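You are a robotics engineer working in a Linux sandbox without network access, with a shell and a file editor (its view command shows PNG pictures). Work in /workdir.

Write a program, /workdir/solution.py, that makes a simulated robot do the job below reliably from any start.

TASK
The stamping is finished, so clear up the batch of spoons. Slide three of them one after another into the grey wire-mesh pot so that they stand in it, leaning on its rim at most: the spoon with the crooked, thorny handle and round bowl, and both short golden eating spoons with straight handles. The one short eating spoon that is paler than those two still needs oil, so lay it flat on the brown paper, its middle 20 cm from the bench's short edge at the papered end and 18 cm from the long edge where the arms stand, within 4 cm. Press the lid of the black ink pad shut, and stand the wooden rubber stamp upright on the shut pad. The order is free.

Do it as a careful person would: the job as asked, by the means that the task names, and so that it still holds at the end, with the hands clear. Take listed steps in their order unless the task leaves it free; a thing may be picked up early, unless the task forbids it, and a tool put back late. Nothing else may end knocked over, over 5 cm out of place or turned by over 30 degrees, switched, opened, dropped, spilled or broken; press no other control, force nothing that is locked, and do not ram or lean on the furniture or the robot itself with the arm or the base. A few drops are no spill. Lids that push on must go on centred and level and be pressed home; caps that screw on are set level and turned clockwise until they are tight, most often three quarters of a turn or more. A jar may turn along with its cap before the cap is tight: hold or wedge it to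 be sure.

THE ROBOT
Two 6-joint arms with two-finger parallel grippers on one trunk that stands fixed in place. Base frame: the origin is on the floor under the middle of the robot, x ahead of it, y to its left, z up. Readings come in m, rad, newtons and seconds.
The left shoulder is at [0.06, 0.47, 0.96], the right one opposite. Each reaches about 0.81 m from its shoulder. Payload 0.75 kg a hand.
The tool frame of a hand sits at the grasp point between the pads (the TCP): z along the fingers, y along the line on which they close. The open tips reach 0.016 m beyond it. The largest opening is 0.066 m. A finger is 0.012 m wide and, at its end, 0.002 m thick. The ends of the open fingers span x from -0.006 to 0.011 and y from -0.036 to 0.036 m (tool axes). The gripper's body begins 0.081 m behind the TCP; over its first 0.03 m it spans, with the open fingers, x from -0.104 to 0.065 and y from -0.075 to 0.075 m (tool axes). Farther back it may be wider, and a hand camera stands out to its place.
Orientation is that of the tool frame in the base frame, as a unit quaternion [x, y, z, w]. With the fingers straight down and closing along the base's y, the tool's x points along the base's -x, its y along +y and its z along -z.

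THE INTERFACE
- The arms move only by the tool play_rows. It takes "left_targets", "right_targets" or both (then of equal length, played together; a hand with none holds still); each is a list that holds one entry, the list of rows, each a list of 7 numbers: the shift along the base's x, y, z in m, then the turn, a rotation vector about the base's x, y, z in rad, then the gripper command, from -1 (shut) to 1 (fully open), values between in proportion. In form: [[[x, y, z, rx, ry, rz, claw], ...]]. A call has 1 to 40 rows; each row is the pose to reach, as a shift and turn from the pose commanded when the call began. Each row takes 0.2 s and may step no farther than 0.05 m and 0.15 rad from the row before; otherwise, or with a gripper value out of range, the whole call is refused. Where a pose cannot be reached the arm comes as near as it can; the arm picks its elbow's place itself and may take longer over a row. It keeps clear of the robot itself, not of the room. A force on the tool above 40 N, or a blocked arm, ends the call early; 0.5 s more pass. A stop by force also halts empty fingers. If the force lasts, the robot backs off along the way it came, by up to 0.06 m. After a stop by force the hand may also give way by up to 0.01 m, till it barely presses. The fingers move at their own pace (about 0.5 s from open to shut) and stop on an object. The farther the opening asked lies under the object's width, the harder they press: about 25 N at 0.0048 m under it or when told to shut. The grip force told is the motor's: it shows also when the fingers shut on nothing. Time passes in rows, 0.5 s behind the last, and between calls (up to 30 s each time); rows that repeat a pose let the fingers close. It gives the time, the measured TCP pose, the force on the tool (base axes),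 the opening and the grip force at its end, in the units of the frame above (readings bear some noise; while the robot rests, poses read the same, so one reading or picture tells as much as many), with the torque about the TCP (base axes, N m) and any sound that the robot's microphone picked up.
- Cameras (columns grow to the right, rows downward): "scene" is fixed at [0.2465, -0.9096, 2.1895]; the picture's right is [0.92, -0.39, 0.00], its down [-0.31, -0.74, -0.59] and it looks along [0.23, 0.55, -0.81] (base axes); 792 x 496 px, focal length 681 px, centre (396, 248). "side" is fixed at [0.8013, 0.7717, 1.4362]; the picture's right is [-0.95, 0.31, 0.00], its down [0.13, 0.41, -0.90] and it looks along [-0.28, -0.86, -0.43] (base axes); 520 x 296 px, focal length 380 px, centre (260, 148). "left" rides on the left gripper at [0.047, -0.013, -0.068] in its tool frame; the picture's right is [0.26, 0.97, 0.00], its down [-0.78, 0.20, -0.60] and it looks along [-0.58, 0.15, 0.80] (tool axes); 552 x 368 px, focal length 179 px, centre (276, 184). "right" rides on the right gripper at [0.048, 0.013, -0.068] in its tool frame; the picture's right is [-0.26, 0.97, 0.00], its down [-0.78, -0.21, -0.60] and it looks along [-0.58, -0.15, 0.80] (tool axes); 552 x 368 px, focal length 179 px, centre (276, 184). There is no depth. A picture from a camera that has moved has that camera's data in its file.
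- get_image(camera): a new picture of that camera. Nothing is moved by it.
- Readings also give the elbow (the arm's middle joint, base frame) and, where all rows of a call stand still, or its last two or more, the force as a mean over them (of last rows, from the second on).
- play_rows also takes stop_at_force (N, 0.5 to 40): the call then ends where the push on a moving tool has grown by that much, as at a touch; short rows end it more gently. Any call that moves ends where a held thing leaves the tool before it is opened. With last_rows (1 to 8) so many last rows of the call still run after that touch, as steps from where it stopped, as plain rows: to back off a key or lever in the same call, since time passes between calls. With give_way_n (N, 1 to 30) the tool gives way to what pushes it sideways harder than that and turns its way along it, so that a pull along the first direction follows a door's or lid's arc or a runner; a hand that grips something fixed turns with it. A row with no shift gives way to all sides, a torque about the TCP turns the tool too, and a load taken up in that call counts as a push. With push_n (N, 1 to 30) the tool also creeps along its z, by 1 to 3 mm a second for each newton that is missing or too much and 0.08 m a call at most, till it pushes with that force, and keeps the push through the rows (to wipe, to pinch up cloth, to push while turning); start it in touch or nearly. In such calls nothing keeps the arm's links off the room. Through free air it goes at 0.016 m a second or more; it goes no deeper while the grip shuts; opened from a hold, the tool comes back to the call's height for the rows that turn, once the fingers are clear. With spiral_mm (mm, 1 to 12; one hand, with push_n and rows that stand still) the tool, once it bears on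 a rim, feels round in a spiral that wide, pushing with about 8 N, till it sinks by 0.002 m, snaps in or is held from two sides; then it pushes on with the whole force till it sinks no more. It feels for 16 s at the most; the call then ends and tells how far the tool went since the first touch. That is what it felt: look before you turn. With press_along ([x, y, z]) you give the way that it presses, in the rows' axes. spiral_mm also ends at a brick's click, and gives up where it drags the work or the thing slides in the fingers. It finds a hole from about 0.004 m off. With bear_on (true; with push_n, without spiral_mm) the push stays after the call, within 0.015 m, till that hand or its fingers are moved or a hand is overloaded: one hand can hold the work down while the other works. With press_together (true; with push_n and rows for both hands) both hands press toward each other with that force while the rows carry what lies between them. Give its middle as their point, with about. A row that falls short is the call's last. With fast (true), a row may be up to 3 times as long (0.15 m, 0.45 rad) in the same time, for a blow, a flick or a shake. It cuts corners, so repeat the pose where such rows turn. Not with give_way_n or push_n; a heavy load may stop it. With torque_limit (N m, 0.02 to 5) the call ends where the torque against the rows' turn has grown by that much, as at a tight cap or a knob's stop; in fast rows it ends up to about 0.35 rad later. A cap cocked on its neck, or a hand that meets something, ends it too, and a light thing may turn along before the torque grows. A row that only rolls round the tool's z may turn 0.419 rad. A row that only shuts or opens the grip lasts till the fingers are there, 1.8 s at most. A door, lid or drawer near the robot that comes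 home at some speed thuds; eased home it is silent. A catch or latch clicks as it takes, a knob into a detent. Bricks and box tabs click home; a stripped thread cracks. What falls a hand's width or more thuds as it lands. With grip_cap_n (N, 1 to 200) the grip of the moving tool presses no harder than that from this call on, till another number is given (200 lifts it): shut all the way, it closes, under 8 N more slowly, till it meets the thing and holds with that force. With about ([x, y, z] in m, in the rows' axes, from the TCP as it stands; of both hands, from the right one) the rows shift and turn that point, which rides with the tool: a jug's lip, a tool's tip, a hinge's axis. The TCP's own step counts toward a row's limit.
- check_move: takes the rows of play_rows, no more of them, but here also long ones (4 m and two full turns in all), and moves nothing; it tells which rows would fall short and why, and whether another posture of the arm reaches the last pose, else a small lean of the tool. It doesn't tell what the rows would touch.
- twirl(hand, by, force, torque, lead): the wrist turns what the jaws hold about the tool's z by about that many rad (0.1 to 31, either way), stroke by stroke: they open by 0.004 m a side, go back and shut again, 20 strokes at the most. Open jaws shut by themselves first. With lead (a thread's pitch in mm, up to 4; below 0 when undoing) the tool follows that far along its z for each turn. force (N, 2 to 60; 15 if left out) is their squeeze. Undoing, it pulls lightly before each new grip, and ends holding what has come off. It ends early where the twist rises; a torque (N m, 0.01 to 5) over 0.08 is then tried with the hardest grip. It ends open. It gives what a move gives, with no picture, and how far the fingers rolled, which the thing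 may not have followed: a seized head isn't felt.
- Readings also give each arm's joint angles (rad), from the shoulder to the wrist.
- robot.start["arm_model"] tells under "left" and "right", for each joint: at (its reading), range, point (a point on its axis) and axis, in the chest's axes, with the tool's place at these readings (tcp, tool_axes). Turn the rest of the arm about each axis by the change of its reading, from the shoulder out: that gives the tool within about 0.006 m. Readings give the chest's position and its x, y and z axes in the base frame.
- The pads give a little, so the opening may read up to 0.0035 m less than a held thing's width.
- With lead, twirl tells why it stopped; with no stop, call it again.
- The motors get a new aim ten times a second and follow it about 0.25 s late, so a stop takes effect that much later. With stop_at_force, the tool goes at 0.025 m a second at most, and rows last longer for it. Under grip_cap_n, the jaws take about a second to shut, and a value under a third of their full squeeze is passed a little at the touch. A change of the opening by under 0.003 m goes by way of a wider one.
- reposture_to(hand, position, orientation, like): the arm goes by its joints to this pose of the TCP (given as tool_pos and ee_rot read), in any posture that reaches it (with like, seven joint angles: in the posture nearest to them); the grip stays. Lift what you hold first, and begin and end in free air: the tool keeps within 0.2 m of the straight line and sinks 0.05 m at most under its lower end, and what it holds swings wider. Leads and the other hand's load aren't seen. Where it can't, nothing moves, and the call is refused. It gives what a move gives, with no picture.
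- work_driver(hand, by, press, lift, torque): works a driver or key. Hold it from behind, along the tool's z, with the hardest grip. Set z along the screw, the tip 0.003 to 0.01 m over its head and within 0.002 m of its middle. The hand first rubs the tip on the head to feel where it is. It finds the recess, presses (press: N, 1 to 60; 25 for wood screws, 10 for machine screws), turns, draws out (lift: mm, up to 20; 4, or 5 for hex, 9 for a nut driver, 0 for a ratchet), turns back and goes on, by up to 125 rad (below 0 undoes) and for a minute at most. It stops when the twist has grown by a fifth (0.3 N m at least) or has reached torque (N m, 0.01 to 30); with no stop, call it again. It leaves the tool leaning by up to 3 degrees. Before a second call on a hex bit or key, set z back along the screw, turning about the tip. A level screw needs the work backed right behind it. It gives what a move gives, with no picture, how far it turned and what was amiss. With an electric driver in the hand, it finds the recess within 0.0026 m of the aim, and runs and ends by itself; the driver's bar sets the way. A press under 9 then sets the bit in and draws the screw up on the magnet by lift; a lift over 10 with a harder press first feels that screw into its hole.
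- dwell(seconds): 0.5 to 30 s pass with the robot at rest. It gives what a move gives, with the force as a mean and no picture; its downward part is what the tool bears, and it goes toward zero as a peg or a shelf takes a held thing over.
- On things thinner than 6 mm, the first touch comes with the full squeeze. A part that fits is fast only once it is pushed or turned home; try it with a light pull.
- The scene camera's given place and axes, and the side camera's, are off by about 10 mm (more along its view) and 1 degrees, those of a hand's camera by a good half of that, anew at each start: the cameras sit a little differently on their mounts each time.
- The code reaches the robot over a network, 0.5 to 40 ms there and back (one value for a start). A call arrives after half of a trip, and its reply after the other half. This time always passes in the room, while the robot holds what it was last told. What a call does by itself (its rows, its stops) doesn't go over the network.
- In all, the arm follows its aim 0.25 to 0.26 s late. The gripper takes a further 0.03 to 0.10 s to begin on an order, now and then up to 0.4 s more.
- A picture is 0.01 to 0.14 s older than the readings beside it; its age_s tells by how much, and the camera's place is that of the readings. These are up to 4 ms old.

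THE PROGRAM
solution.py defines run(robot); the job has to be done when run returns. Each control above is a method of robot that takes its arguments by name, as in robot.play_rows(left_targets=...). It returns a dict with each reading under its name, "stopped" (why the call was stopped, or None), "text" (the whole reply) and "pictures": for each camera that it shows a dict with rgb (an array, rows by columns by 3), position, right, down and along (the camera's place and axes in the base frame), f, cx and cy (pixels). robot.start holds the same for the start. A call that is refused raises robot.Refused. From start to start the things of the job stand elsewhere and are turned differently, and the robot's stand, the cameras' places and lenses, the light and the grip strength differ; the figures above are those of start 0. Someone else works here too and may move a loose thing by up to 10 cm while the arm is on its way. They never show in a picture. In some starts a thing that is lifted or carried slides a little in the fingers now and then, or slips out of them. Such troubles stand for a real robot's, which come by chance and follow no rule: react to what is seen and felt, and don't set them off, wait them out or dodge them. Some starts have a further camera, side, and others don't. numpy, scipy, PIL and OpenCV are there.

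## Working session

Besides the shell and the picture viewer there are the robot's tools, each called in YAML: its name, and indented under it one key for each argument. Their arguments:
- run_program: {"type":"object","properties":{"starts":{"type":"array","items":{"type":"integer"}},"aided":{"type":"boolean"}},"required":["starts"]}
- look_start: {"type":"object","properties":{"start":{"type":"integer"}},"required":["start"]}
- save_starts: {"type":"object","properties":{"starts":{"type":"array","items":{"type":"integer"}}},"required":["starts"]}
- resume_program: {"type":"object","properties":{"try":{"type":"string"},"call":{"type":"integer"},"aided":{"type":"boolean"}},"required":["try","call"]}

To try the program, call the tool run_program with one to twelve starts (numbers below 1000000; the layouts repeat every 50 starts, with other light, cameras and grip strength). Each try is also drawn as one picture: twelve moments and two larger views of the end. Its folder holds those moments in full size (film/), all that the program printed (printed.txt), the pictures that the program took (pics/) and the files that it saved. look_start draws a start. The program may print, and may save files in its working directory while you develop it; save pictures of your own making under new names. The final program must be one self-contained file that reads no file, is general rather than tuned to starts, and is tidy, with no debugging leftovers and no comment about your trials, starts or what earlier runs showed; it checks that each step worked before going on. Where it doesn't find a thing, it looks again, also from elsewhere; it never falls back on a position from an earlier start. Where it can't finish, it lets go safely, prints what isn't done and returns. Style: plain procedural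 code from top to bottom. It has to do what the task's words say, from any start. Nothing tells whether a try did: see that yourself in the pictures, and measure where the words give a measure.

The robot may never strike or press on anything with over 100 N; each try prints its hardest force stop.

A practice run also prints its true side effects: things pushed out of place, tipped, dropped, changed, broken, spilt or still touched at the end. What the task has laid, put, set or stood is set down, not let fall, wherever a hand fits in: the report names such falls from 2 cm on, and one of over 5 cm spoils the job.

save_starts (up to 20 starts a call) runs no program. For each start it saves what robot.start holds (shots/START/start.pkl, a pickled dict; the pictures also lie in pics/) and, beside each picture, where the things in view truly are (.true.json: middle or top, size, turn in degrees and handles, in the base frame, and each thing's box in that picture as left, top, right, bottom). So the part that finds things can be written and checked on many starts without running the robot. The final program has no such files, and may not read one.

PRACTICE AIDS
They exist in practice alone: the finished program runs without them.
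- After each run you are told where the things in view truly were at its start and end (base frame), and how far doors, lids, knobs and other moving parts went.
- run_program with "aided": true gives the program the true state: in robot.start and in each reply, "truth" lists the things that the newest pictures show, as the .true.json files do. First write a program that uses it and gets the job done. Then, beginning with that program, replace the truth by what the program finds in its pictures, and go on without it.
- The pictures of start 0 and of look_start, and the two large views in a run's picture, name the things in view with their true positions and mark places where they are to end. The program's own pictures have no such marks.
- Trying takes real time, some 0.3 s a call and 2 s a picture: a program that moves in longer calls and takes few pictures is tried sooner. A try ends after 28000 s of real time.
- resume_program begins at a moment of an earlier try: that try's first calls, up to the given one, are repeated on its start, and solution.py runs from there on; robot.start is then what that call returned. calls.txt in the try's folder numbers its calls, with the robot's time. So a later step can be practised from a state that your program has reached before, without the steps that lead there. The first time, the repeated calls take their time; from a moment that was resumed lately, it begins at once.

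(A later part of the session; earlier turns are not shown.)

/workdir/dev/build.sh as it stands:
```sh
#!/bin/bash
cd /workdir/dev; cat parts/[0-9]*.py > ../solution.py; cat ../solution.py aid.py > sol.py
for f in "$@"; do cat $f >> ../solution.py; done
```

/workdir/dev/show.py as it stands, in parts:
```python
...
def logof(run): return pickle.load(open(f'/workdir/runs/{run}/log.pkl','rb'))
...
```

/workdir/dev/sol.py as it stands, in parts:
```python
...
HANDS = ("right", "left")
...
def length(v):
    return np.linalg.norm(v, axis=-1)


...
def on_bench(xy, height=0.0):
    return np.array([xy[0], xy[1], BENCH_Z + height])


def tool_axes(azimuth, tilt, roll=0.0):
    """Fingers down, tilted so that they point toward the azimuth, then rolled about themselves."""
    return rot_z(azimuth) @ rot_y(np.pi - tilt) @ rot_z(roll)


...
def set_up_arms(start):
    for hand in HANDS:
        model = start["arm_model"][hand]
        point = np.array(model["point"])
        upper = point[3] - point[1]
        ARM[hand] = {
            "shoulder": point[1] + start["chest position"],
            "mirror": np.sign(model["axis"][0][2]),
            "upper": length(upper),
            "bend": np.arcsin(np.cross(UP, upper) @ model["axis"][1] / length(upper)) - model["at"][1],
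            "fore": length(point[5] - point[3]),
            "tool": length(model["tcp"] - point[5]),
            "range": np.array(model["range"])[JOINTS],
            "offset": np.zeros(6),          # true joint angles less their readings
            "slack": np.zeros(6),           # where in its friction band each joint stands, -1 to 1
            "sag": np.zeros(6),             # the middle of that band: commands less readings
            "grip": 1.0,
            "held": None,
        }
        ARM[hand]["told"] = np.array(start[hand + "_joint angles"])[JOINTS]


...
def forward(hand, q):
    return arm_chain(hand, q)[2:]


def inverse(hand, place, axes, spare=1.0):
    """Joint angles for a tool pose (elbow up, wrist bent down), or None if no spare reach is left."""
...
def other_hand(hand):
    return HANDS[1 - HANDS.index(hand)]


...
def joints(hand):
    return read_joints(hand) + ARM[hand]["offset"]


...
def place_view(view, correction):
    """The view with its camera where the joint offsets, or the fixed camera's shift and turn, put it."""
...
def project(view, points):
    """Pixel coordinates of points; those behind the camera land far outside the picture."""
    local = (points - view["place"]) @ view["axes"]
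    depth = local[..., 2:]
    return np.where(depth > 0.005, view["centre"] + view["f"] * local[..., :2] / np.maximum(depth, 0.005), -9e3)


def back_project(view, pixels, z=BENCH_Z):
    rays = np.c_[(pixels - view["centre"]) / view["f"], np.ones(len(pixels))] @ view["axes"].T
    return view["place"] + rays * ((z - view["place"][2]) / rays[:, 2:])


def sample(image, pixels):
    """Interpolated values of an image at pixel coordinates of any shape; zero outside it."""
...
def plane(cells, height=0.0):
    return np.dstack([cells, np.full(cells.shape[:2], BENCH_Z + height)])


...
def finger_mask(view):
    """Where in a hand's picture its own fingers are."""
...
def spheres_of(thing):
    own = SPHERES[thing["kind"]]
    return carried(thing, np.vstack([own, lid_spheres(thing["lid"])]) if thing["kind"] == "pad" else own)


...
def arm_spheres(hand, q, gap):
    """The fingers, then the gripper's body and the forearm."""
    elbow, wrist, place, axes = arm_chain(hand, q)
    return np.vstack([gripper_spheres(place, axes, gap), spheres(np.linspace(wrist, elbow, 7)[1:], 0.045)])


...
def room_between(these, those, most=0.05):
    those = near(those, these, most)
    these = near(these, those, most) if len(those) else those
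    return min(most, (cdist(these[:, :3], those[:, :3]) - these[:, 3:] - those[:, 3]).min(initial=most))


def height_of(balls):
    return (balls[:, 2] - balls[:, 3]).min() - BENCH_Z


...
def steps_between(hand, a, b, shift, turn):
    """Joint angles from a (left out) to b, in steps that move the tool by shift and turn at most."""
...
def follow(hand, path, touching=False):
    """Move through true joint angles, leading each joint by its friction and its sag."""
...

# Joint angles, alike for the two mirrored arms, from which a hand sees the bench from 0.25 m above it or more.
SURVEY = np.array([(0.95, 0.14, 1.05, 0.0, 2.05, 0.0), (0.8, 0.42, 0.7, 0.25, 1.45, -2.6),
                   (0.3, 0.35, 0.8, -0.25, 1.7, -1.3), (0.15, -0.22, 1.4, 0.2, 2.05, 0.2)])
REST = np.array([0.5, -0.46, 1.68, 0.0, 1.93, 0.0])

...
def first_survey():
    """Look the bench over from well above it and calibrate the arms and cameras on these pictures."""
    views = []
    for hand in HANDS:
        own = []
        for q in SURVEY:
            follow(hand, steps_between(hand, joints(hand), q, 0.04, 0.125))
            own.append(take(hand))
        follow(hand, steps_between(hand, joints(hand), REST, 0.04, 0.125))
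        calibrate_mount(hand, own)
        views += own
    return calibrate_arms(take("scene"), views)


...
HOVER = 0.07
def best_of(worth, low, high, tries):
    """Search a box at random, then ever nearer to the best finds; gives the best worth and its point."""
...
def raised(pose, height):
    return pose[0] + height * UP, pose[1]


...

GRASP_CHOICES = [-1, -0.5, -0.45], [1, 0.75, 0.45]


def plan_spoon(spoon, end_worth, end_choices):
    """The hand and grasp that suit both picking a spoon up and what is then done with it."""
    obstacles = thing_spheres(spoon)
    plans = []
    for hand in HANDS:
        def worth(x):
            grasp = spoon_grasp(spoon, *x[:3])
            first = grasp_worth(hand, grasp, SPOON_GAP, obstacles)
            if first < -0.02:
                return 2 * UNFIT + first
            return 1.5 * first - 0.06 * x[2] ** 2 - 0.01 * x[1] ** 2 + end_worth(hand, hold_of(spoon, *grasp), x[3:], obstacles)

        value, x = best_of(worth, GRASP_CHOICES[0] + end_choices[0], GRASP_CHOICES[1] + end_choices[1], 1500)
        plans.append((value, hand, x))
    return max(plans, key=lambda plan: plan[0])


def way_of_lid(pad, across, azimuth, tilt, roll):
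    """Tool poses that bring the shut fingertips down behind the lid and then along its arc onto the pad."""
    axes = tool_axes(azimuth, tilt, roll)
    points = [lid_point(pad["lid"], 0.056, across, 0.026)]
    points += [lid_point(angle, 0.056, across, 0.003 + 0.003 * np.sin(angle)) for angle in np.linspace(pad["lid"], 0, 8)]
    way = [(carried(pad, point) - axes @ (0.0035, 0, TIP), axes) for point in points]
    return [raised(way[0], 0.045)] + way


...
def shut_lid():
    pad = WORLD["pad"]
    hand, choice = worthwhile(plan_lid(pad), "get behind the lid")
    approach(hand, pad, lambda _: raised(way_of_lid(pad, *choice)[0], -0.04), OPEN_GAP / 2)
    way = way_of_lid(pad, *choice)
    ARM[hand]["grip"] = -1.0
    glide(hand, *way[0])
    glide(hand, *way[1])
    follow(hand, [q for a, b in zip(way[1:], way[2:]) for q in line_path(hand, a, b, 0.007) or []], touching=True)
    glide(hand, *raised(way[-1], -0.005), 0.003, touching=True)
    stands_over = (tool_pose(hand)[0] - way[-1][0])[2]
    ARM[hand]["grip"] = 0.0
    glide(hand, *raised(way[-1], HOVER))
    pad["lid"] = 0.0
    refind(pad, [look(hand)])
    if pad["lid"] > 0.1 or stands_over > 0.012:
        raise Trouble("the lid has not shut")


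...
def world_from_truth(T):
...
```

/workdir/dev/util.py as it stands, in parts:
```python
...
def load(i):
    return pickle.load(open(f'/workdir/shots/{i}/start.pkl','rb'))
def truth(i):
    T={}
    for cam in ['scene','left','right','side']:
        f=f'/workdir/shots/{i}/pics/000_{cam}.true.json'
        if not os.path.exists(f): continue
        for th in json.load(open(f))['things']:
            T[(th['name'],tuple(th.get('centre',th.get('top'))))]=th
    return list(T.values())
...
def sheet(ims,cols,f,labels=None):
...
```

```bash
cd /workdir/dev && cat aid.py devlog.py aided1.py util.py show.py
```

```text
# ---- dev only: the world from the truth
def truth_axes(t):
    return rot_z(np.radians(t.get("yaw") or 0))


def world_from_truth(T):
    W = {}
    n = 0
    for t in T:
        name = t["name"]
        if "centre" not in t: continue
        c = np.array(t["centre"], float)
        if "spoon" in name:
            kind = "thorn spoon" if "thorn" in name else "eating spoon"
            key = "thorn spoon" if "thorn" in name else "pale spoon" if "sanded" in name else "golden spoon %d" % (n := n + 1)
            W[key] = {"kind": kind, "place": on_bench(c), "axes": truth_axes(t), "true": t}
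        if name == "brush pot": W["pot"] = {"kind": "pot", "place": on_bench(c), "axes": np.eye(3)}
        if name == "rubber stamp": W["stamp"] = {"kind": "stamp", "place": np.r_[c[:2], t["foot_top_z"][0]], "axes": truth_axes(t)}
        if name == "oil pump": W["bottle"] = {"kind": "bottle", "place": on_bench(c), "axes": np.eye(3)}
        if name == "ink pad":
            W["pad"] = {"kind": "pad", "place": on_bench(c), "axes": rot_z(np.radians(t["yaw"] + 90)), "lid": 1.75}
    for t in T:
        if t["name"] == "ink pad lid" and "pad" in W:
            W["pad"]["lid"] = np.radians(t["now"])
            if (np.array(t["pivot"]) - W["pad"]["place"]) @ W["pad"]["axes"][:, 0] < 0: W["pad"]["axes"] = W["pad"]["axes"] @ rot_z(np.pi)
    for k in W: W[k]['name'] = k
    return W


# ---- dev: physics test with truth
import pickle, copy, traceback, time
LOG = []
TRUTH = {}
_take = take


def take(camera, tag=""):
    r = STATE["robot"].get_image(camera=camera)
    v = make_view(camera, r["pictures"][camera])
    T = r.get("truth")
    LOG.append({"view": v, "tag": tag, "truth": T, "time": STATE["readings"]["time_s"], "offset": ARM[camera]["offset"].copy() if camera in HANDS else None,
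                "joints": {h: read_joints(h) for h in HANDS}, "gaps": {h: finger_gap(h) for h in HANDS},
                "offsets": {h: ARM[h]["offset"].copy() for h in HANDS}, "world": copy.deepcopy(WORLD), "held": {h: copy.deepcopy(ARM[h]["held"]) for h in HANDS},
                "stack": [f.name for f in traceback.extract_stack()][-6:-1]})
    return v


def show(tag, names):
    for t in LOG[-1]["truth"]:
        if any(n in t["name"] for n in names) and "centre" in t:
            print("   ", tag, t["name"], t["centre"], t.get("yaw"), t.get("tilt"), t.get("foot_top_z"), t.get("now", ""))


def err(hand, pose):
    p, a = tool_pose(hand)
    return np.round((p - pose[0]) * 1000, 1), np.degrees(turn_between(pose[1], a)).round(1)



MOVES = []
_follow = follow


def follow(hand, path, touching=False):
    q0, told0, slack0 = read_joints(hand), ARM[hand]["told"].copy(), ARM[hand]["slack"].copy()
    _follow(hand, path, touching)
    MOVES.append(dict(hand=hand, q0=q0, told0=told0, slack0=slack0, path=np.array(path) - ARM[hand]["offset"], q=read_joints(hand), told=ARM[hand]["told"].copy(), slack=ARM[hand]["slack"].copy(), touching=touching))


def dump():
    pickle.dump((LOG, ARM, {k: v for k, v in STATE.items() if k not in ("robot", "readings")}), open("log.pkl", "wb"))
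    pickle.dump(MOVES, open("moves.pkl", "wb"))


def begin(robot):
    STATE["robot"], STATE["readings"] = robot, robot.start
    set_up_arms(robot.start)
    first_survey()
    T = {}
    for l in LOG:
        for t in l["truth"]: T[t["name"], tuple(t.get("centre", t.get("top")))] = t
    WORLD.update(world_from_truth(list(T.values())))
    STATE['clutter'] = np.zeros((0, 4))
    STATE['oiling spot'] = np.array([t for t in T.values() if t['name'].startswith('paper')][0]['top'][:2]) + (-0.26, -0.04)

NAMES = {"thorn spoon": "round thorn spoon", "pale spoon": "sanded eating spoon", "golden spoon 1": "finished eating spoon", "golden spoon 2": "finished eating spoon", "pot": "brush pot", "pad": "ink pad", "stamp": "rubber stamp"}


def true_of(thing, n):
    c = [t for l in LOG[-n:] for t in l["truth"] if t["name"] == NAMES[thing["name"]] and "centre" in t]
    mid = carried(thing, (0, 0, 0.007 if "spoon" in thing["name"] else 0.039))
    return min(c, key=lambda t: length(t["centre"] - mid), default=None), mid


def refind(thing, views):
    t, mid = true_of(thing, len(views))
    if t is None: print("  unseen", thing["name"]); return
    W = world_from_truth([t] + [u for l in LOG[-len(views):] for u in l["truth"] if u["name"] == "ink pad lid"])
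    new = list(W.values())[0]
    d = new["place"] - thing["place"]
    if length(d[:2]) > 0.004 or t.get("tilt"): print("  t=%.0f moved" % LOG[-1]["time"], thing["name"], (d * 1000).round(), "yaw", t["yaw"], "tilt", t["tilt"], LOG[-1]["stack"])
    if thing["name"] == "pot":
        for s in WORLD.values():
            if "spoon" in s["name"] and s["axes"][2, 0] > 0.5: s["place"] = s["place"] + d
    thing.update({k: new[k] for k in ("place", "axes", "lid") if k in new})


def refind_held(hand, views):
    now = in_hand(ARM[hand]["held"], *tool_pose(hand))
    t, mid = true_of(now, len(views))
    if t: print("  held", now["name"], hand, "off", ((t["centre"] - mid) * 1000).round(), "tilt", t["tilt"], "believed", np.degrees(np.arccos(now["axes"][2, 2])).round(), "gap", finger_gap(hand))


def refind_in_pot(spoon, views):
    t, mid = true_of(spoon, len(views))
    pot, _ = true_of(WORLD["pot"], len(views))
    if t: print("  potted", spoon["name"], "off", ((t["centre"] - mid) * 1000).round(), "rel", ((t["centre"] - WORLD["pot"]["place"]) * 1000).round(), "tilt", t["tilt"], "pot yaw", pot and pot["yaw"])


def retruth():
    rest(*HANDS)
    n = len(LOG)
    for hand in HANDS:
        travel(hand, SURVEY[0], OPEN_GAP); look(hand); rest(hand)
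    views = [look("scene")] * 3
    for thing in WORLD.values():
        if thing["name"] in NAMES and not thing.get("done"): refind(thing, views)


def run(robot):
    try:
        begin(robot)
        steps = [("pad", shut_lid)] + [(k, lambda k=k: pot_spoon(WORLD[k])) for k in ("thorn spoon", "golden spoon 1", "golden spoon 2")] + [("pale spoon", lay_pale_spoon), ("stamp", stand_stamp)]
        for key, step in steps:
            for attempt in range(3):
                try:
                    step(); WORLD[key]["done"] = "spoon" in key
                    break
                except Trouble as e:
                    print("TROUBLE t=%.0f" % STATE["readings"]["time_s"], key, e)
                    look("scene"); show("then", [NAMES[key]])
                    for hand in HANDS:
                        if ARM[hand]["held"] and finger_gap(hand) < 0.003: ARM[hand]["held"] = None
                        if ARM[hand]["held"]: raise
                    retruth()
        rest(*HANDS)
        for hand in HANDS:
            for q in SURVEY[[0, 1]]: travel(hand, q, OPEN_GAP); look(hand)
            rest(hand)
        look("scene")
    except Trouble as e:
        print("GAVE UP", e)
    finally:
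        dump()
    print(" " * 1500)
import json,pickle,os
import numpy as np, cv2
from PIL import Image
np.set_printoptions(precision=4,suppress=True,linewidth=160)
def load(i):
    return pickle.load(open(f'/workdir/shots/{i}/start.pkl','rb'))
def truth(i):
    T={}
    for cam in ['scene','left','right','side']:
        f=f'/workdir/shots/{i}/pics/000_{cam}.true.json'
        if not os.path.exists(f): continue
        for th in json.load(open(f))['things']:
            T[(th['name'],tuple(th.get('centre',th.get('top'))))]=th
    return list(T.values())
def proj(p,P):
    d=np.asarray(P,float)-p['position']
    z=d@p['along']
    return np.stack([p['cx']+p['f']*(d@p['right'])/z,p['cy']+p['f']*(d@p['down'])/z],-1)
def rect(p,z=0.88,x0=0.22,x1=0.82,y0=-0.45,y1=0.55,res=0.001):
    xs=np.arange(x1,x0,-res); ys=np.arange(y1,y0,-res)
    X,Y=np.meshgrid(xs,ys,indexing='ij')
    uv=proj(p,np.stack([X,Y,X*0+z],-1)).astype(np.float32)
    return cv2.remap(p['rgb'],uv[...,0]-0.5,uv[...,1]-0.5,cv2.INTER_CUBIC)
def save(a,f): Image.fromarray(np.ascontiguousarray(a)).save(f)
def sheet(ims,cols,f,labels=None):
    h=max(a.shape[0] for a in ims); w=max(a.shape[1] for a in ims)
    rows=(len(ims)+cols-1)//cols
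    S=np.zeros((rows*h,cols*w,3),np.uint8)
    for k,a in enumerate(ims):
        if a.ndim==2: a=np.dstack([a]*3)
        a=np.ascontiguousarray(a.astype(np.uint8)).copy()
        if labels is not None:
            cv2.putText(a,str(labels[k]),(4,16),0,0.55,(0,0,0),3); cv2.putText(a,str(labels[k]),(4,16),0,0.55,(255,255,0),1)
        S[k//cols*h:k//cols*h+a.shape[0],k%cols*w:k%cols*w+a.shape[1]]=a
    save(S,f)
from util import *
import sys
def logof(run): return pickle.load(open(f'/workdir/runs/{run}/log.pkl','rb'))
if __name__=='__main__':
    LOG,ARM,STATE=logof(sys.argv[1])
    if len(sys.argv)==2:
        for i,l in enumerate(LOG): print(i,'%.0f'%l['time'],l['view']['camera'],l['stack'][-2],[h for h in l['held'] if l['held'][h]],end=' | ')
    else:
        I=list(map(int,sys.argv[2:])); sheet([LOG[i]['view']['rgb'] for i in I],2,'/tmp/a.png',I)
```

```bash
cd /workdir/dev && cat t_plan.py && python3 show.py 012_start9 && python3 show.py 012_start9 0 1 2 3 4 5 && cat ../shots/0/pics/000_scene.true.json | head -c 2500; ls ../runs
```

```text
from util import *
import sol as S, time, sys
for s in map(int,sys.argv[1:]):
    st=load(s); S.STATE['readings']=st; S.set_up_arms(st)
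    S.WORLD.clear(); S.WORLD.update(S.world_from_truth(truth(s))); S.WORLD['pad']['lid']=0
    for k in('thorn spoon','golden spoon 1','golden spoon 2'):
        if k not in S.WORLD: print('missing',k); continue
        t0=time.time(); sp=S.WORLD[k]
        v,h,x=S.plan_spoon(sp,S.pot_worth,S.POT_CHOICES)
        g=S.spoon_grasp(sp,*x[:3]); ob=S.thing_spheres(sp); held=S.hold_of(sp,*g); way=S.way_into_pot(held,*x[3:])
        B=np.array([S.spheres_of(S.in_hand(held,*p)) for p in way])
        print(s,k[:6],h[0],'%.3f'%v,np.degrees(x[1:6]).round(),(x[6:]*1000).round(),'flip',int(x[0]>0),'rooms',np.round(1000*np.array([S.room_along(h,[g],S.SPOON_GAP,ob),S.room_along(h,way,S.LETTING_GAP[sp['kind']],ob),S.room_between(B[:3].reshape(-1,4),ob),S.room_between(B[3:].reshape(-1,4),ob)])),'%.1fs'%(time.time()-t0))
        sp['place'],sp['axes']=S.spoon_in_pot(sp['kind'],x[3],S.lean_on_rim(*x[6:8]),x[5],*x[6:8])
0 3 right begin [] | 1 9 right begin [] | 2 13 right begin [] | 3 17 right begin [] | 4 22 left begin [] | 5 27 left begin [] | 6 32 left begin [] | 7 36 left begin [] | 8 37 scene begin [] | 9 62 left approach [] | 10 73 left shut_lid [] | 11 79 left approach [] | 12 100 right slide_into_pot ['left'] | 13 100 scene slide_into_pot ['left'] | 14 108 right slide_into_pot [] | 15 115 left slide_into_pot [] | 16 115 scene slide_into_pot [] | 17 131 left approach [] | 18 154 right slide_into_pot ['left'] | 19 154 scene slide_into_pot ['left'] | 20 162 right slide_into_pot [] | 21 171 left slide_into_pot [] | 22 171 scene slide_into_pot [] | 23 192 right approach [] | 24 213 left slide_into_pot ['right'] | 25 213 scene slide_into_pot ['right'] | 26 221 left slide_into_pot [] | 27 228 right slide_into_pot [] | 28 228 scene slide_into_pot [] | 29 242 right approach [] | 30 254 right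 lay_down ['right'] | 31 260 right lay_down [] | 32 271 left approach [] | 33 280 left stand_stamp ['left'] | 34 287 left stand_stamp [] | 35 292 right run [] | 36 299 right run [] | 37 309 left run [] | 38 316 left run [] | 39 324 scene run [] | {"time_s": 0.0, "things": [{"name": "round thorn spoon", "centre": [0.581, -0.17, 0.889], "size": [0.209, 0.054, 0.018], "yaw": 162.0, "tilt": 0, "foot_top_z": [0.88, 0.898], "box": [364, 295, 458, 317]}, {"name": "brush pot", "top": [0.386, -0.062, 0.884], "size": [0.055, 0.055], "yaw": -34.0}, {"name": "finished eating spoon", "centre": [0.472, 0.055, 0.886], "size": [0.172, 0.04, 0.012], "yaw": 10.0, "tilt": 0, "foot_top_z": [0.88, 0.893], "box": [300, 227, 365, 263]}, {"name": "finished eating spoon", "centre": [0.49, -0.26, 0.886], "size": [0.172, 0.04, 0.012], "yaw": 0.0, "tilt": 0, "foot_top_z": [0.88, 0.893], "box": [350, 334, 426, 369]}, {"name": "sanded eating spoon", "centre": [0.49, -0.32, 0.886], "size": [0.172, 0.04, 0.012], "yaw": 0.0, "tilt": 0, "foot_top_z": [0.88, 0.892], "box": [359, 357, 437, 394]}, {"name": "papered oiling area", "top": [0.73, -0.12, 0.88], "size": [0.42, 0.72], "yaw": 90.0}, {"name": "ink pad lid", "centre": [0.463, 0.223, 0.924], "moves": "turns", "axis": [-0.44, 0.9, 0.0], "pivot": [0.452, 0.217, 0.889], "now": 100.5, "shut_open": [0.0, 180.0], "box": [290, 165, 323, 210]}, {"name": "rubber stamp", "centre": [0.311, 0.065, 0.919], "size": [0.06, 0.032, 0.078], "yaw": 55.0, "tilt": 0, "foot_top_z": [0.88, 0.958], "box": [255, 242, 276, 275]}, {"name": "ink pad", "centre": [0.419, 0.201, 0.887], "size": [0.106, 0.068, 0.014], "yaw": -64.0, "tilt": 0, "foot_top_z": [0.88, 0.894], "box": [269, 190, 318, 228]}, {"name": "brush pot", "centre": [0.386, -0.062, 0.929], "size": [0.08, 0.08, 0.098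], "yaw": -34.0, "tilt": 0, "foot_top_z": [0.88, 0.978], "box": [290, 257, 331, 312]}, {"name": "oil pump", "centre": [0.475, 0.4, 1.074], "handles": [[0.45, 0.4, 1.086]], "moves": "slides", "axis": [0.0, 0.0, -1.0], "now": -0.0, "shut_open": [0.0, 0.013], "box": [266, 84, 320, 108]}]}004_start0
005_start0
005_start13
005_start3
005_start8
006_start13
007_start13
008_start0
009_start0
010_start0
011_start0
012_start2
012_start3
012_start6
012_start9
```

View /tmp/a.png

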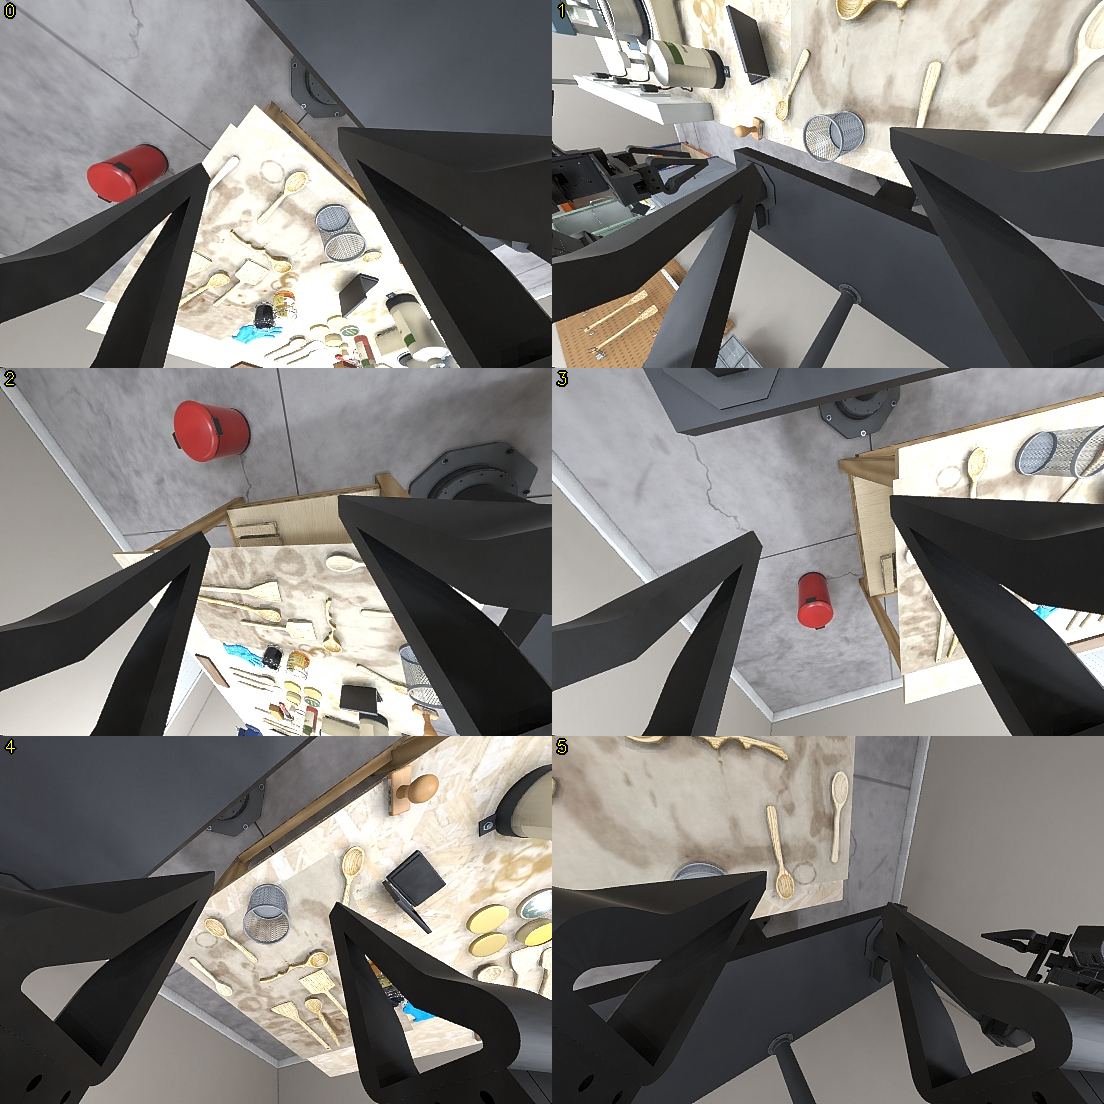

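```bash
cd /workdir/dev && python3 -c "
from util import *
a=load(0)['pictures']['scene']['rgb']; b=load(7)['pictures']['scene']['rgb']
c=[load(i)['pictures']['side']['rgb'] for i in range(20) if 'side' in load(i)['pictures']][:2]
sheet([a,b]+[cv2.resize(x,None,fx=1.5,fy=1.5) for x in c],2,'/tmp/a.png')
import pickle
g=pickle.load(open('gt.pkl','rb')); OFF=np.array([g[3][s] for s in range(50)]); print(OFF.min(0),OFF.max(0))
"
```

```text
[ 0.   -0.05  0.  ] [0.05 0.15 0.  ]
```

View /tmp/a.png

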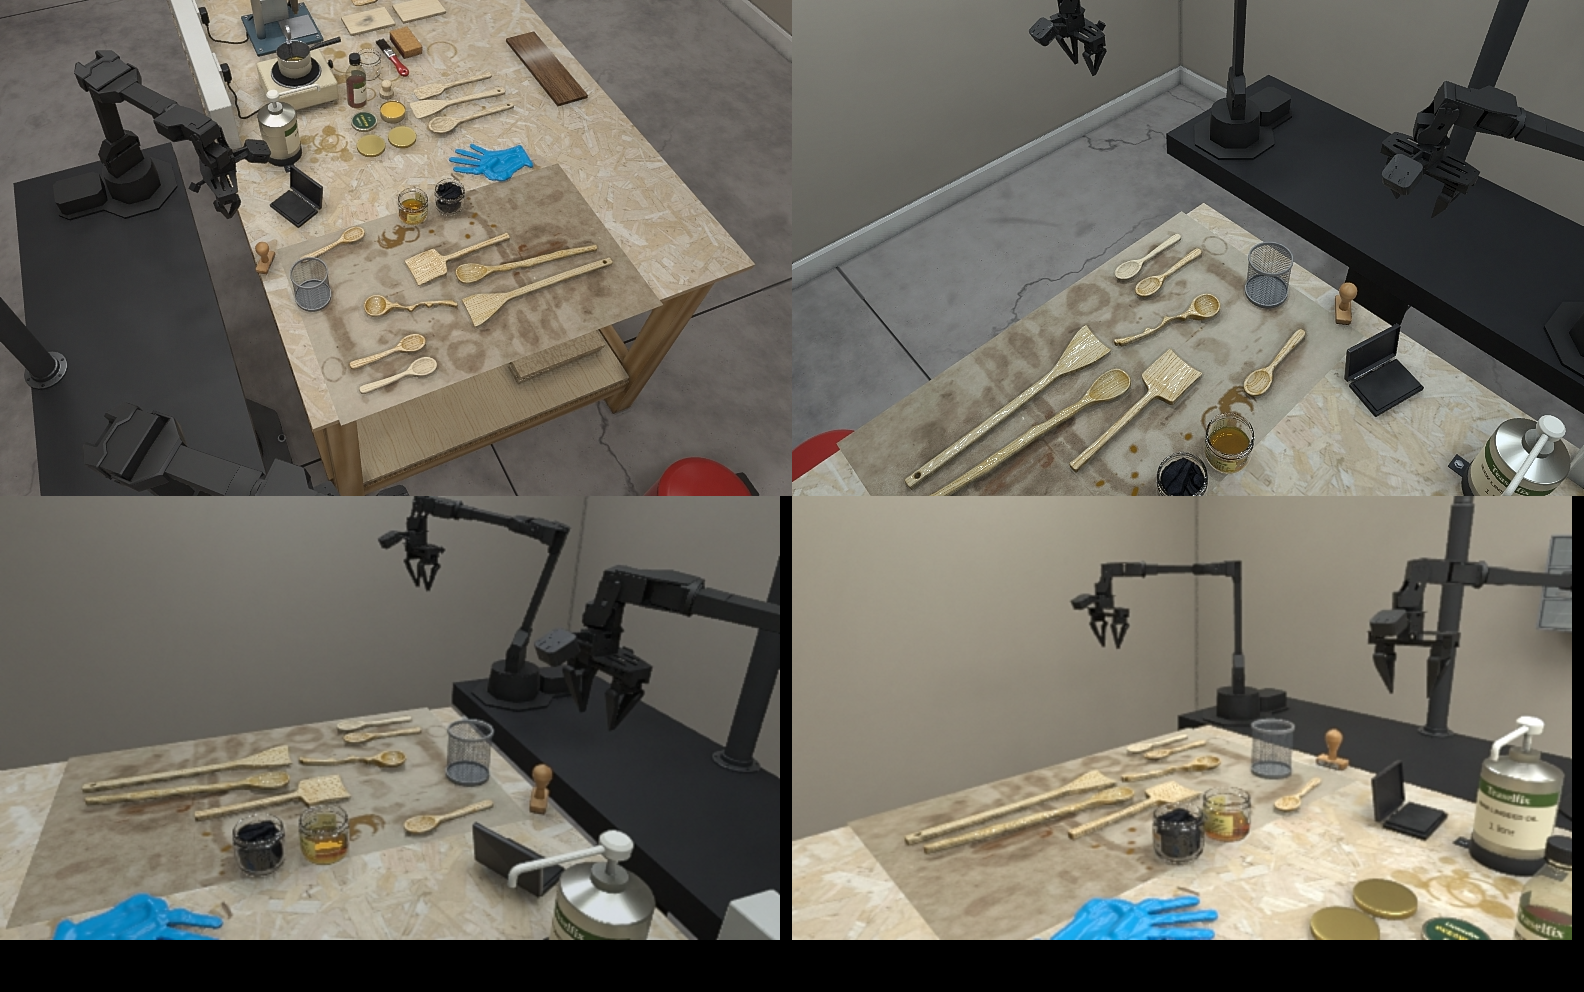

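```bash
cd /workdir/dev && cat > /tmp/e.py <<'E'
from show import *
import sol as S
for run in ('012_start9','012_start3','011_start0'):
    LOG,ARM,STATE=logof(run); S.ARM.update(ARM); S.STATE.update(STATE)
    print(run)
    for cam in ('right','left'):
        out=[]
        for i,l in enumerate(LOG):
            v=l['view']
            if v['camera']!=cam: continue
            v=S.place_view(v,ARM[cam]['usual offset'])
            sp=STATE['oiling spot']
            P=S.plane(np.stack(np.meshgrid(np.arange(-0.1,0.15,.004)+sp[0],np.arange(-0.15,0.25,.004)+sp[1]),-1))
            px=S.project(v,P); ok=S.sample((~S.finger_mask(v)).astype(np.float32),px)>.99
            c=S.sample(v['rgb'],px)[ok]
            if len(c)>300: out.append('%d:%.0f/%.0f/%.0f'%(i,v['rgb'].mean(),np.median(c[:,1]),np.median(v['rgb'][S.finger_mask(v)][:,1])))
        print(cam,' '.join(out))
E
PYTHONPATH=. python3 /tmp/e.py
```

```text
Traceback (most recent call last):
  File "/tmp/e.py", line 1, in <module>
    from show import *
  File "/workdir/dev/show.py", line 1, in <module>
    from util import *
  File "/workdir/dev/util.py", line 2, in <module>
    import numpy as np, cv2
ModuleNotFoundError: No module named 'cv2'
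```

```bash
cd /workdir/dev && echo $PYTHONPATH; python3 - < /tmp/e.py
```

```text
012_start9
right 0:127/238/43 1:127/217/59 2:126/238/44 3:136/210/48 12:148/229/55 14:150/233/54 18:139/247/60 20:130/226/57 23:137/208/45 27:125/224/49 29:146/228/52 30:120/185/49 31:138/221/50 35:122/227/40 36:145/236/69
left 4:117/203/37 5:99/172/35 6:143/202/44 7:129/203/35 9:127/176/48 10:151/215/58 11:121/179/39 15:107/185/41 17:120/164/34 21:104/179/42 24:115/183/40 26:116/181/39 32:133/223/38 33:126/187/44 34:138/199/40 37:114/187/37 38:104/180/39
012_start3
right 0:96/179/31 1:102/177/43 2:91/165/31 3:95/155/29 11:105/156/36 15:106/168/37 19:89/171/28 24:86/166/27 28:90/172/28 31:114/165/36 35:103/166/38 37:103/168/33 38:104/147/34 39:103/152/31 43:93/175/29 44:102/169/40
left 4:72/124/21 5:72/126/25 6:103/147/28 7:93/151/23 9:89/155/35 10:94/149/31 12:84/138/27 14:81/126/26 17:96/113/34 20:93/158/28 22:81/113/28 25:81/141/24 29:80/141/24 32:78/126/36 34:84/134/38 40:89/120/24 41:85/144/27 42:98/159/26 45:80/137/23 46:83/147/30
011_start0Traceback (most recent call last):
  File "<stdin>", line 12, in <module>
KeyError: 'oiling spot'
```

```bash
cd /workdir/dev && cat > survey_opt.py <<'E'
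from show import *
import sol as S, sys
LOG,ARM,STATE=logof('012_start3'); S.ARM.update(ARM); S.STATE.update(STATE)
for h in S.HANDS: S.ARM[h]['offset']=np.zeros(6)
base={h:[l['view'] for l in LOG if l['view']['camera']==h][0] for h in S.HANDS}
mask={h:(~S.finger_mask(base[h])).astype(np.float32) for h in S.HANDS}
G=np.stack(np.meshgrid(np.arange(.31,.95,.03),np.arange(-.40,.62,.03),indexing='ij'),-1).reshape(-1,2); P=np.c_[G,np.full(len(G),.88)]
onb=np.clip((G[:,1]+.43)/.2,0,1)*np.clip((G[:,0]-.27)/.06,0,1)
det=np.clip((.78-G[:,0])/.1,0,1)*np.clip((.56-G[:,1])/.1,0,1)*np.clip((G[:,1]+.5)/.2,0,1)
tex=onb*np.where((G[:,1]>.2)&(G[:,0]<.75),.5,1)*np.clip((G[:,1]+.38)/.15,0,1)
def info(h,q):
    v=S.place_view(dict(base[h],joints=q),np.zeros(6)); px=S.project(v,P); ok=S.sample(mask[h],px)>.99
    H=v['place'][2]-.88; d=S.length(P-v['place']); fp=d*d/H/v['f']
    qual=ok/(1+(fp/.0025)**2)
    J=np.stack([(S.back_project(S.place_view(dict(base[h],joints=q),1e-4*e),px)-P)[:,:2]/1e-4 for e in np.eye(6)],-1)
    w=ok*(d<2.6*H)*tex/(0.002**2+ (1.0*fp)**2)
    J[~ok]=0
    return qual,w,J
W=[('right',(.5,-.2)),('right',(.42,0)),('right',(.5,.1)),('left',(.45,.25)),('left',(.42,0)),('left',(.5,-.05))]
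WJ=[]
for h,xy in W:
    az=np.arctan2(xy[1]-ARM[h]['shoulder'][1],xy[0]-.06)
    for t,r in ((.3,0),(.5,1.5)):
        q=S.inverse(h,S.on_bench(xy,.05),S.tool_axes(az,t,r),0)
        if q is not None: WJ.append((h,np.stack([(S.forward(h,q+1e-4*e)[0]-S.forward(h,q)[0])/1e-4 for e in np.eye(6)],-1),np.argmin(S.length(G-xy))))
def score(I,hs,verbose=False):
    n=len(I); N=12+6*n
    Js=np.zeros((n,len(P),2,N))
    for k,(_,w,J) in enumerate(I):
        o=6*S.HANDS.index(hs[k]); Js[k,:,:,o:o+6]=J; Js[k,:,:,12+6*k:18+6*k]=J
    w=np.array([i[1] for i in I]); mean=np.einsum('kp,kpan->pan',w,Js)/(w.sum(0)+1e-9)[:,None,None]
    D=((Js-mean)*np.sqrt(w)[:,:,None,None]).reshape(-1,N); D=D[abs(D).sum(1)>0]
    C=np.linalg.inv(D.T@D+np.diag(1/np.r_[S.OFFSET_SPREAD,S.OFFSET_SPREAD,np.tile(S.PLAY,n)]**2))
    e=[]
    for h,J,c in WJ:
        A=np.zeros((3,N)); o=6*S.HANDS.index(h); A[:,o:o+6]=J; A[:2]-=mean[c]; e.append(np.trace(A@C@A.T))
    cal=np.sqrt(np.mean(e))*1000
    q=np.array([i[0] for i in I]); cov=(det*(1-np.exp(-1.2*q.sum(0)))).sum()/det.sum()
    best=(det*q.max(0)).sum()/det.sum(); each=np.min([(w[k]*(w.sum(0)-w[k]>0)).sum() for k in range(n)])*9e-6
    if verbose: print('cal %.2f cov %.3f best %.3f each %.0f'%(cal,cov,best,each))
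    return -0.1*cal+cov+best+.1*np.log(each+1)
def ok(h,q):
    p,a=S.forward(h,q); r=S.inverse(h,p,a,1.0)
    if r is None or abs(r-q).max()>1e-3: return False
    B=S.arm_spheres(h,q,.066)
    return S.height_of(B)>.25 and abs(q[5])<2.0 and abs(q[3])<.8 and (B[:,1]*np.sign(ARM[h]['shoulder'][1])).min()>-.12 and q[0]>.25
hs=['right']*4+['left']*4
Q=np.vstack([S.SURVEY,S.SURVEY]); I=[info(h,q) for h,q in zip(hs,Q)]; score(I,hs,True)
rng=np.random.default_rng(int(sys.argv[1]))
lo=np.array([.25,-.5,.4,-.8,.6,-2]);hi=np.array([1.3,.9,1.8,.8,2.1,2])
def rnd(h):
    while True:
        q=rng.uniform(lo,hi)
        if ok(h,q): return q
Q=np.array([rnd(h) for h in hs]); I=[info(h,q) for h,q in zip(hs,Q)]; s=score(I,hs)
for it in range(9000):
    k=it%8; q=rnd(hs[k]) if rng.random()<.3*(it<5000) else Q[k]+rng.normal(0,rng.choice([.2,.07,.03]),6)
    if not ok(hs[k],q): continue
    I2=list(I); I2[k]=info(hs[k],q); s2=score(I2,hs)
    if s2>s: s,I=s2,I2; Q[k]=q
score(I,hs,True); print(repr(Q.round(2))); print(np.array([S.forward(h,q)[0] for h,q in zip(hs,Q)]).round(2))
sheet([cv2.resize((i[0].reshape(22,-1)*400).clip(0,255)[::-1,::-1],None,fx=8,fy=8,interpolation=0) for i in I],4,'/tmp/s%s.png'%sys.argv[1])
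E
export OMP_NUM_THREADS=1 OPENBLAS_NUM_THREADS=1; (time python3 survey_opt.py 0) > /tmp/o0 2>&1 & python3 survey_opt.py 1 > /tmp/o1 2>&1; wait; cat /tmp/o0 /tmp/o1
```

```text
cal 2.14 cov 0.737 best 0.485 each 49
cal 1.87 cov 0.865 best 0.547 each 143
array([[ 1.08,  0.52,  0.53, -0.79,  2.02, -1.16],
       [ 0.47,  0.34,  1.05,  0.55,  0.95,  1.89],
       [ 0.57,  0.37,  0.78, -0.31,  1.69, -1.52],
       [ 0.63,  0.52,  0.56,  0.46,  1.77,  0.69],
       [ 0.38,  0.42,  0.76, -0.28,  1.52, -1.98],
       [ 0.42,  0.07,  1.23,  0.32,  1.46,  0.88],
       [ 1.16,  0.53,  0.53, -0.29,  1.83,  0.78],
       [ 0.53,  0.1 ,  1.19, -0.43,  1.81, -1.33]])
[[ 0.38 -0.14  1.19]
 [ 0.55 -0.13  1.16]
 [ 0.51 -0.26  1.16]
 [ 0.42 -0.1   1.16]
 [ 0.58  0.32  1.15]
 [ 0.44  0.23  1.16]
 [ 0.31  0.02  1.15]
 [ 0.43  0.35  1.15]]

real	2m4.884s
user	1m32.234s
sys	0m29.625s
cal 2.14 cov 0.737 best 0.485 each 49
cal 1.82 cov 0.868 best 0.536 each 144
array([[ 0.26, -0.25,  1.77,  0.7 ,  0.73,  1.95],
       [ 0.74,  0.23,  1.05, -0.52,  1.54, -1.39],
       [ 0.81,  0.29,  1.02,  0.5 ,  1.33,  1.8 ],
       [ 0.43,  0.55,  0.54,  0.36,  1.51,  1.57],
       [ 0.53,  0.21,  1.02, -0.34,  2.06, -1.22],
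       [ 0.26,  0.5 ,  0.68,  0.58,  1.54,  1.47],
       [ 1.09,  0.45,  0.83, -0.77,  1.87, -1.7 ],
       [ 0.25, -0.13,  1.64,  0.54,  0.83,  1.98]])
[[ 0.46 -0.27  1.19]
 [ 0.47 -0.23  1.16]
 [ 0.35 -0.03  1.15]
 [ 0.55 -0.17  1.16]
 [ 0.41  0.33  1.15]
 [ 0.56  0.22  1.16]
 [ 0.39  0.13  1.14]
 [ 0.49  0.28  1.16]]
```

```bash
cd /workdir/dev && python3 show.py 012_start9 30 33 9 11 12 15
```

```text
(no output)
```

View /tmp/a.png

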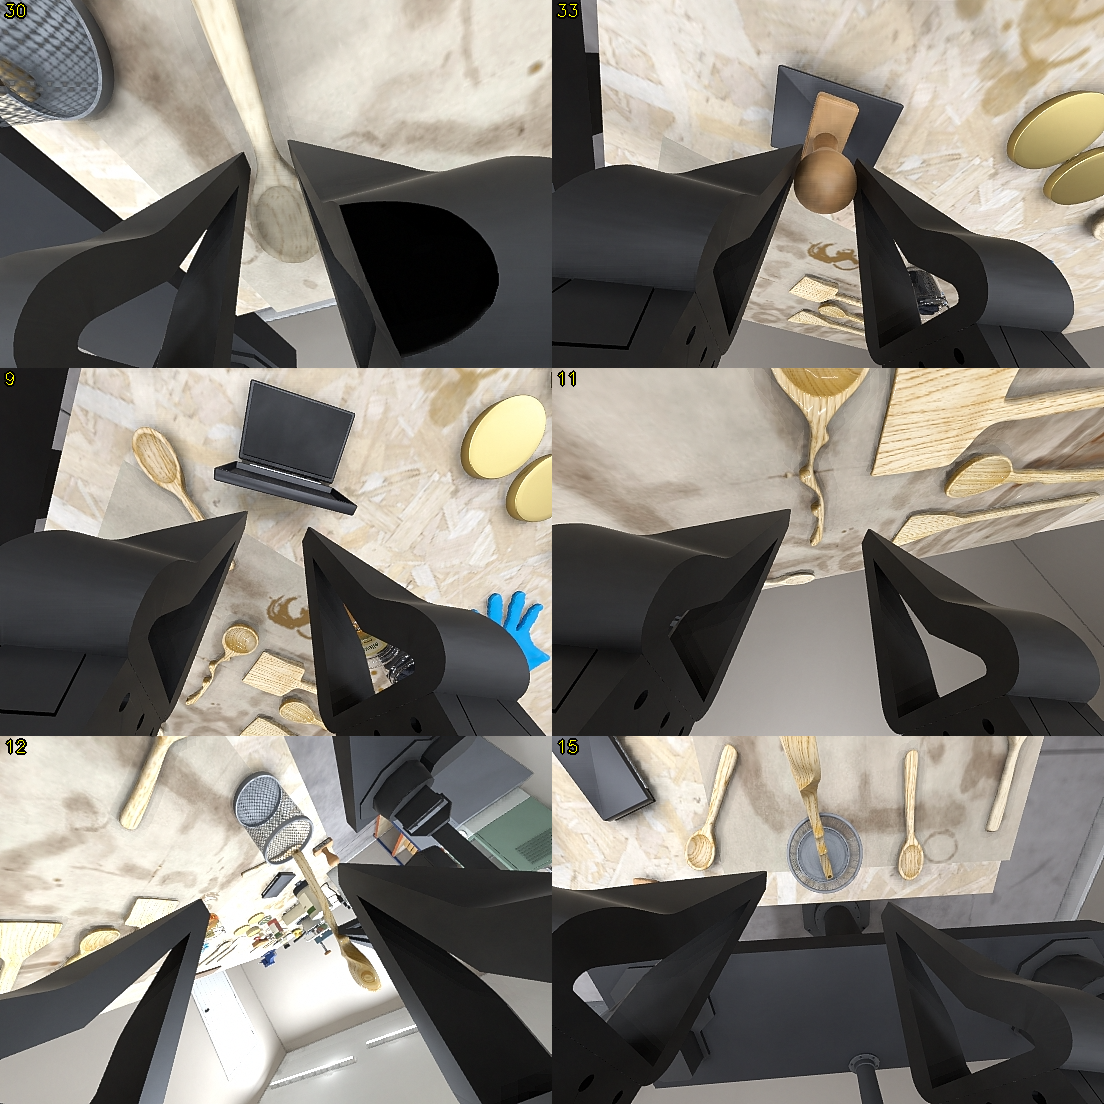

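```bash
cd /workdir/dev && python3 - <<'E'
import re
def sub(f,a,b):
    s=open(f).read(); assert s.count(a)==1,(f,a,s.count(a)); open(f,'w').write(s.replace(a,b))
sub('parts/35_survey.py','''# Joint angles, alike for the two mirrored arms, from which a hand sees the bench from 0.25 m above it or more.
SURVEY = np.array([(0.95, 0.14, 1.05, 0.0, 2.05, 0.0), (0.8, 0.42, 0.7, 0.25, 1.45, -2.6),
                   (0.3, 0.35, 0.8, -0.25, 1.7, -1.3), (0.15, -0.22, 1.4, 0.2, 2.05, 0.2)])
''','''# Joint angles from which a hand sees the bench while all of the arm stays 0.25 m above it.
SURVEY = {"right": np.array([(0.47, 0.34, 1.05, 0.55, 0.95, 1.89), (0.63, 0.52, 0.56, 0.46, 1.77, 0.69),
                             (1.08, 0.52, 0.53, -0.79, 2.02, -1.16), (0.57, 0.37, 0.78, -0.31, 1.69, -1.52)]),
          "left": np.array([(0.42, 0.07, 1.23, 0.32, 1.46, 0.88), (1.16, 0.53, 0.53, -0.29, 1.83, 0.78),
                            (0.38, 0.42, 0.76, -0.28, 1.52, -1.98), (0.53, 0.1, 1.19, -0.43, 1.81, -1.33)])}
''')
sub('parts/35_survey.py','''    views = []
    for hand in HANDS:
        own = []
        for q in SURVEY:
''','''    for hand in HANDS:
        follow(hand, steps_between(hand, joints(hand), REST, 0.04, 0.125))
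    views = []
    for hand in HANDS:
        own = []
        for q in SURVEY[hand]:
''')
sub('parts/50_plan.py','''GRASP_CHOICES = [-1, -0.5, -0.45], [1, 0.75, 0.45]
''','''MOST_LEAN = {"eating spoon": 0.1, "thorn spoon": 0.3}      # leaning farther, the upper finger slides off the neck
''')
sub('parts/50_plan.py','''        value, x = best_of(worth, GRASP_CHOICES[0] + end_choices[0], GRASP_CHOICES[1] + end_choices[1], 1500)
''','''        lean = MOST_LEAN[spoon["kind"]]
        value, x = best_of(worth, [-1, -0.5, -lean] + end_choices[0], [1, 0.75, lean] + end_choices[1], 1500)
''')
sub('parts/60_steps.py','''raised(way_of_lid(pad, *choice)[0], -0.04)''','''raised(way_of_lid(pad, *choice)[0], -HOVER)''')
sub('parts/50_plan.py','''    return [raised(way[0], 0.045)] + way''','''    return [raised(way[0], 0.06)] + way''')
E
./build.sh; cat > /tmp/e.py <<'E'
from util import *
import sol as S
P=[];H=[];R=[]
for s in range(50):
    st=load(s); S.STATE['readings']=st; S.set_up_arms(st); W=S.world_from_truth(truth(s))
    P.append(np.r_[st['right_tool_pos'],st['left_tool_pos']])
    sp=np.array([t for t in truth(s) if t['name'].startswith('paper')][0]['top'][:2])+(-.26,-.04)
    hs=[]
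    for h in S.HANDS:
        c=[S.joints(h),S.REST]+(list(S.SURVEY[h])+[S.REST] if s==0 else [])
        for a,b in zip(c,c[1:]):
            B=np.vstack([S.arm_spheres(h,q,.066) for q in S.steps_between(h,a,b,.04,.125)])
            x=(S.height_of(B),S.room_between(B,S.arm_spheres(S.other_hand(h),S.REST,.066),.3), S.room_between(B,S.spheres_of(W['bottle']),.3) if 'bottle' in W else .3)
            if s==0: print(h,np.round(x,3))
            else: hs.append(x)
    if s: H.append(np.min(hs,0))
    R.append([S.length(W[k]['place'][:2]-sp) if k in W else np.nan for k in('pot','thorn spoon','golden spoon 1','golden spoon 2','pale spoon','stamp')])
print(np.min(P,0),np.max(P,0),np.min(H,0)); print(np.nanmin(R,0),np.nanmedian(R,0)); print(np.sort(np.array(R)[:,0]).round(3))
E
python3 - < /tmp/e.py
```

```text
right [0.221 0.3   0.3  ]
right [0.251 0.3   0.3  ]
right [0.245 0.3   0.3  ]
right [0.239 0.28  0.3  ]
right [0.253 0.3   0.3  ]
right [0.259 0.3   0.3  ]
left [0.19  0.3   0.166]
left [0.248 0.3   0.116]
left [0.248 0.258 0.136]
left [0.239 0.268 0.049]
left [0.248 0.3   0.05 ]
left [0.256 0.3   0.064]
[ 0.2562 -0.7327  1.0549  0.2594  0.0854  1.0697] [ 0.3985 -0.6056  1.1119  0.3711  0.2762  1.1385] [0.1701 0.3    0.1224]
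[0.065  0.034  0.1638 0.0712 0.1593 0.237 ] [0.1202 0.1114 0.2214 0.102  0.1612 0.3807]
[0.065 0.074 0.078 0.083 0.091 0.095 0.096 0.099 0.099 0.099 0.101 0.102 0.105 0.105 0.107 0.11  0.111 0.112 0.112 0.113 0.114 0.115 0.116 0.12  0.12  0.12
 0.122 0.123 0.128 0.129 0.13  0.13  0.13  0.132 0.133 0.134 0.136 0.136 0.137 0.139 0.142 0.143 0.144 0.145 0.152 0.157 0.158 0.168 0.18  0.194]
```

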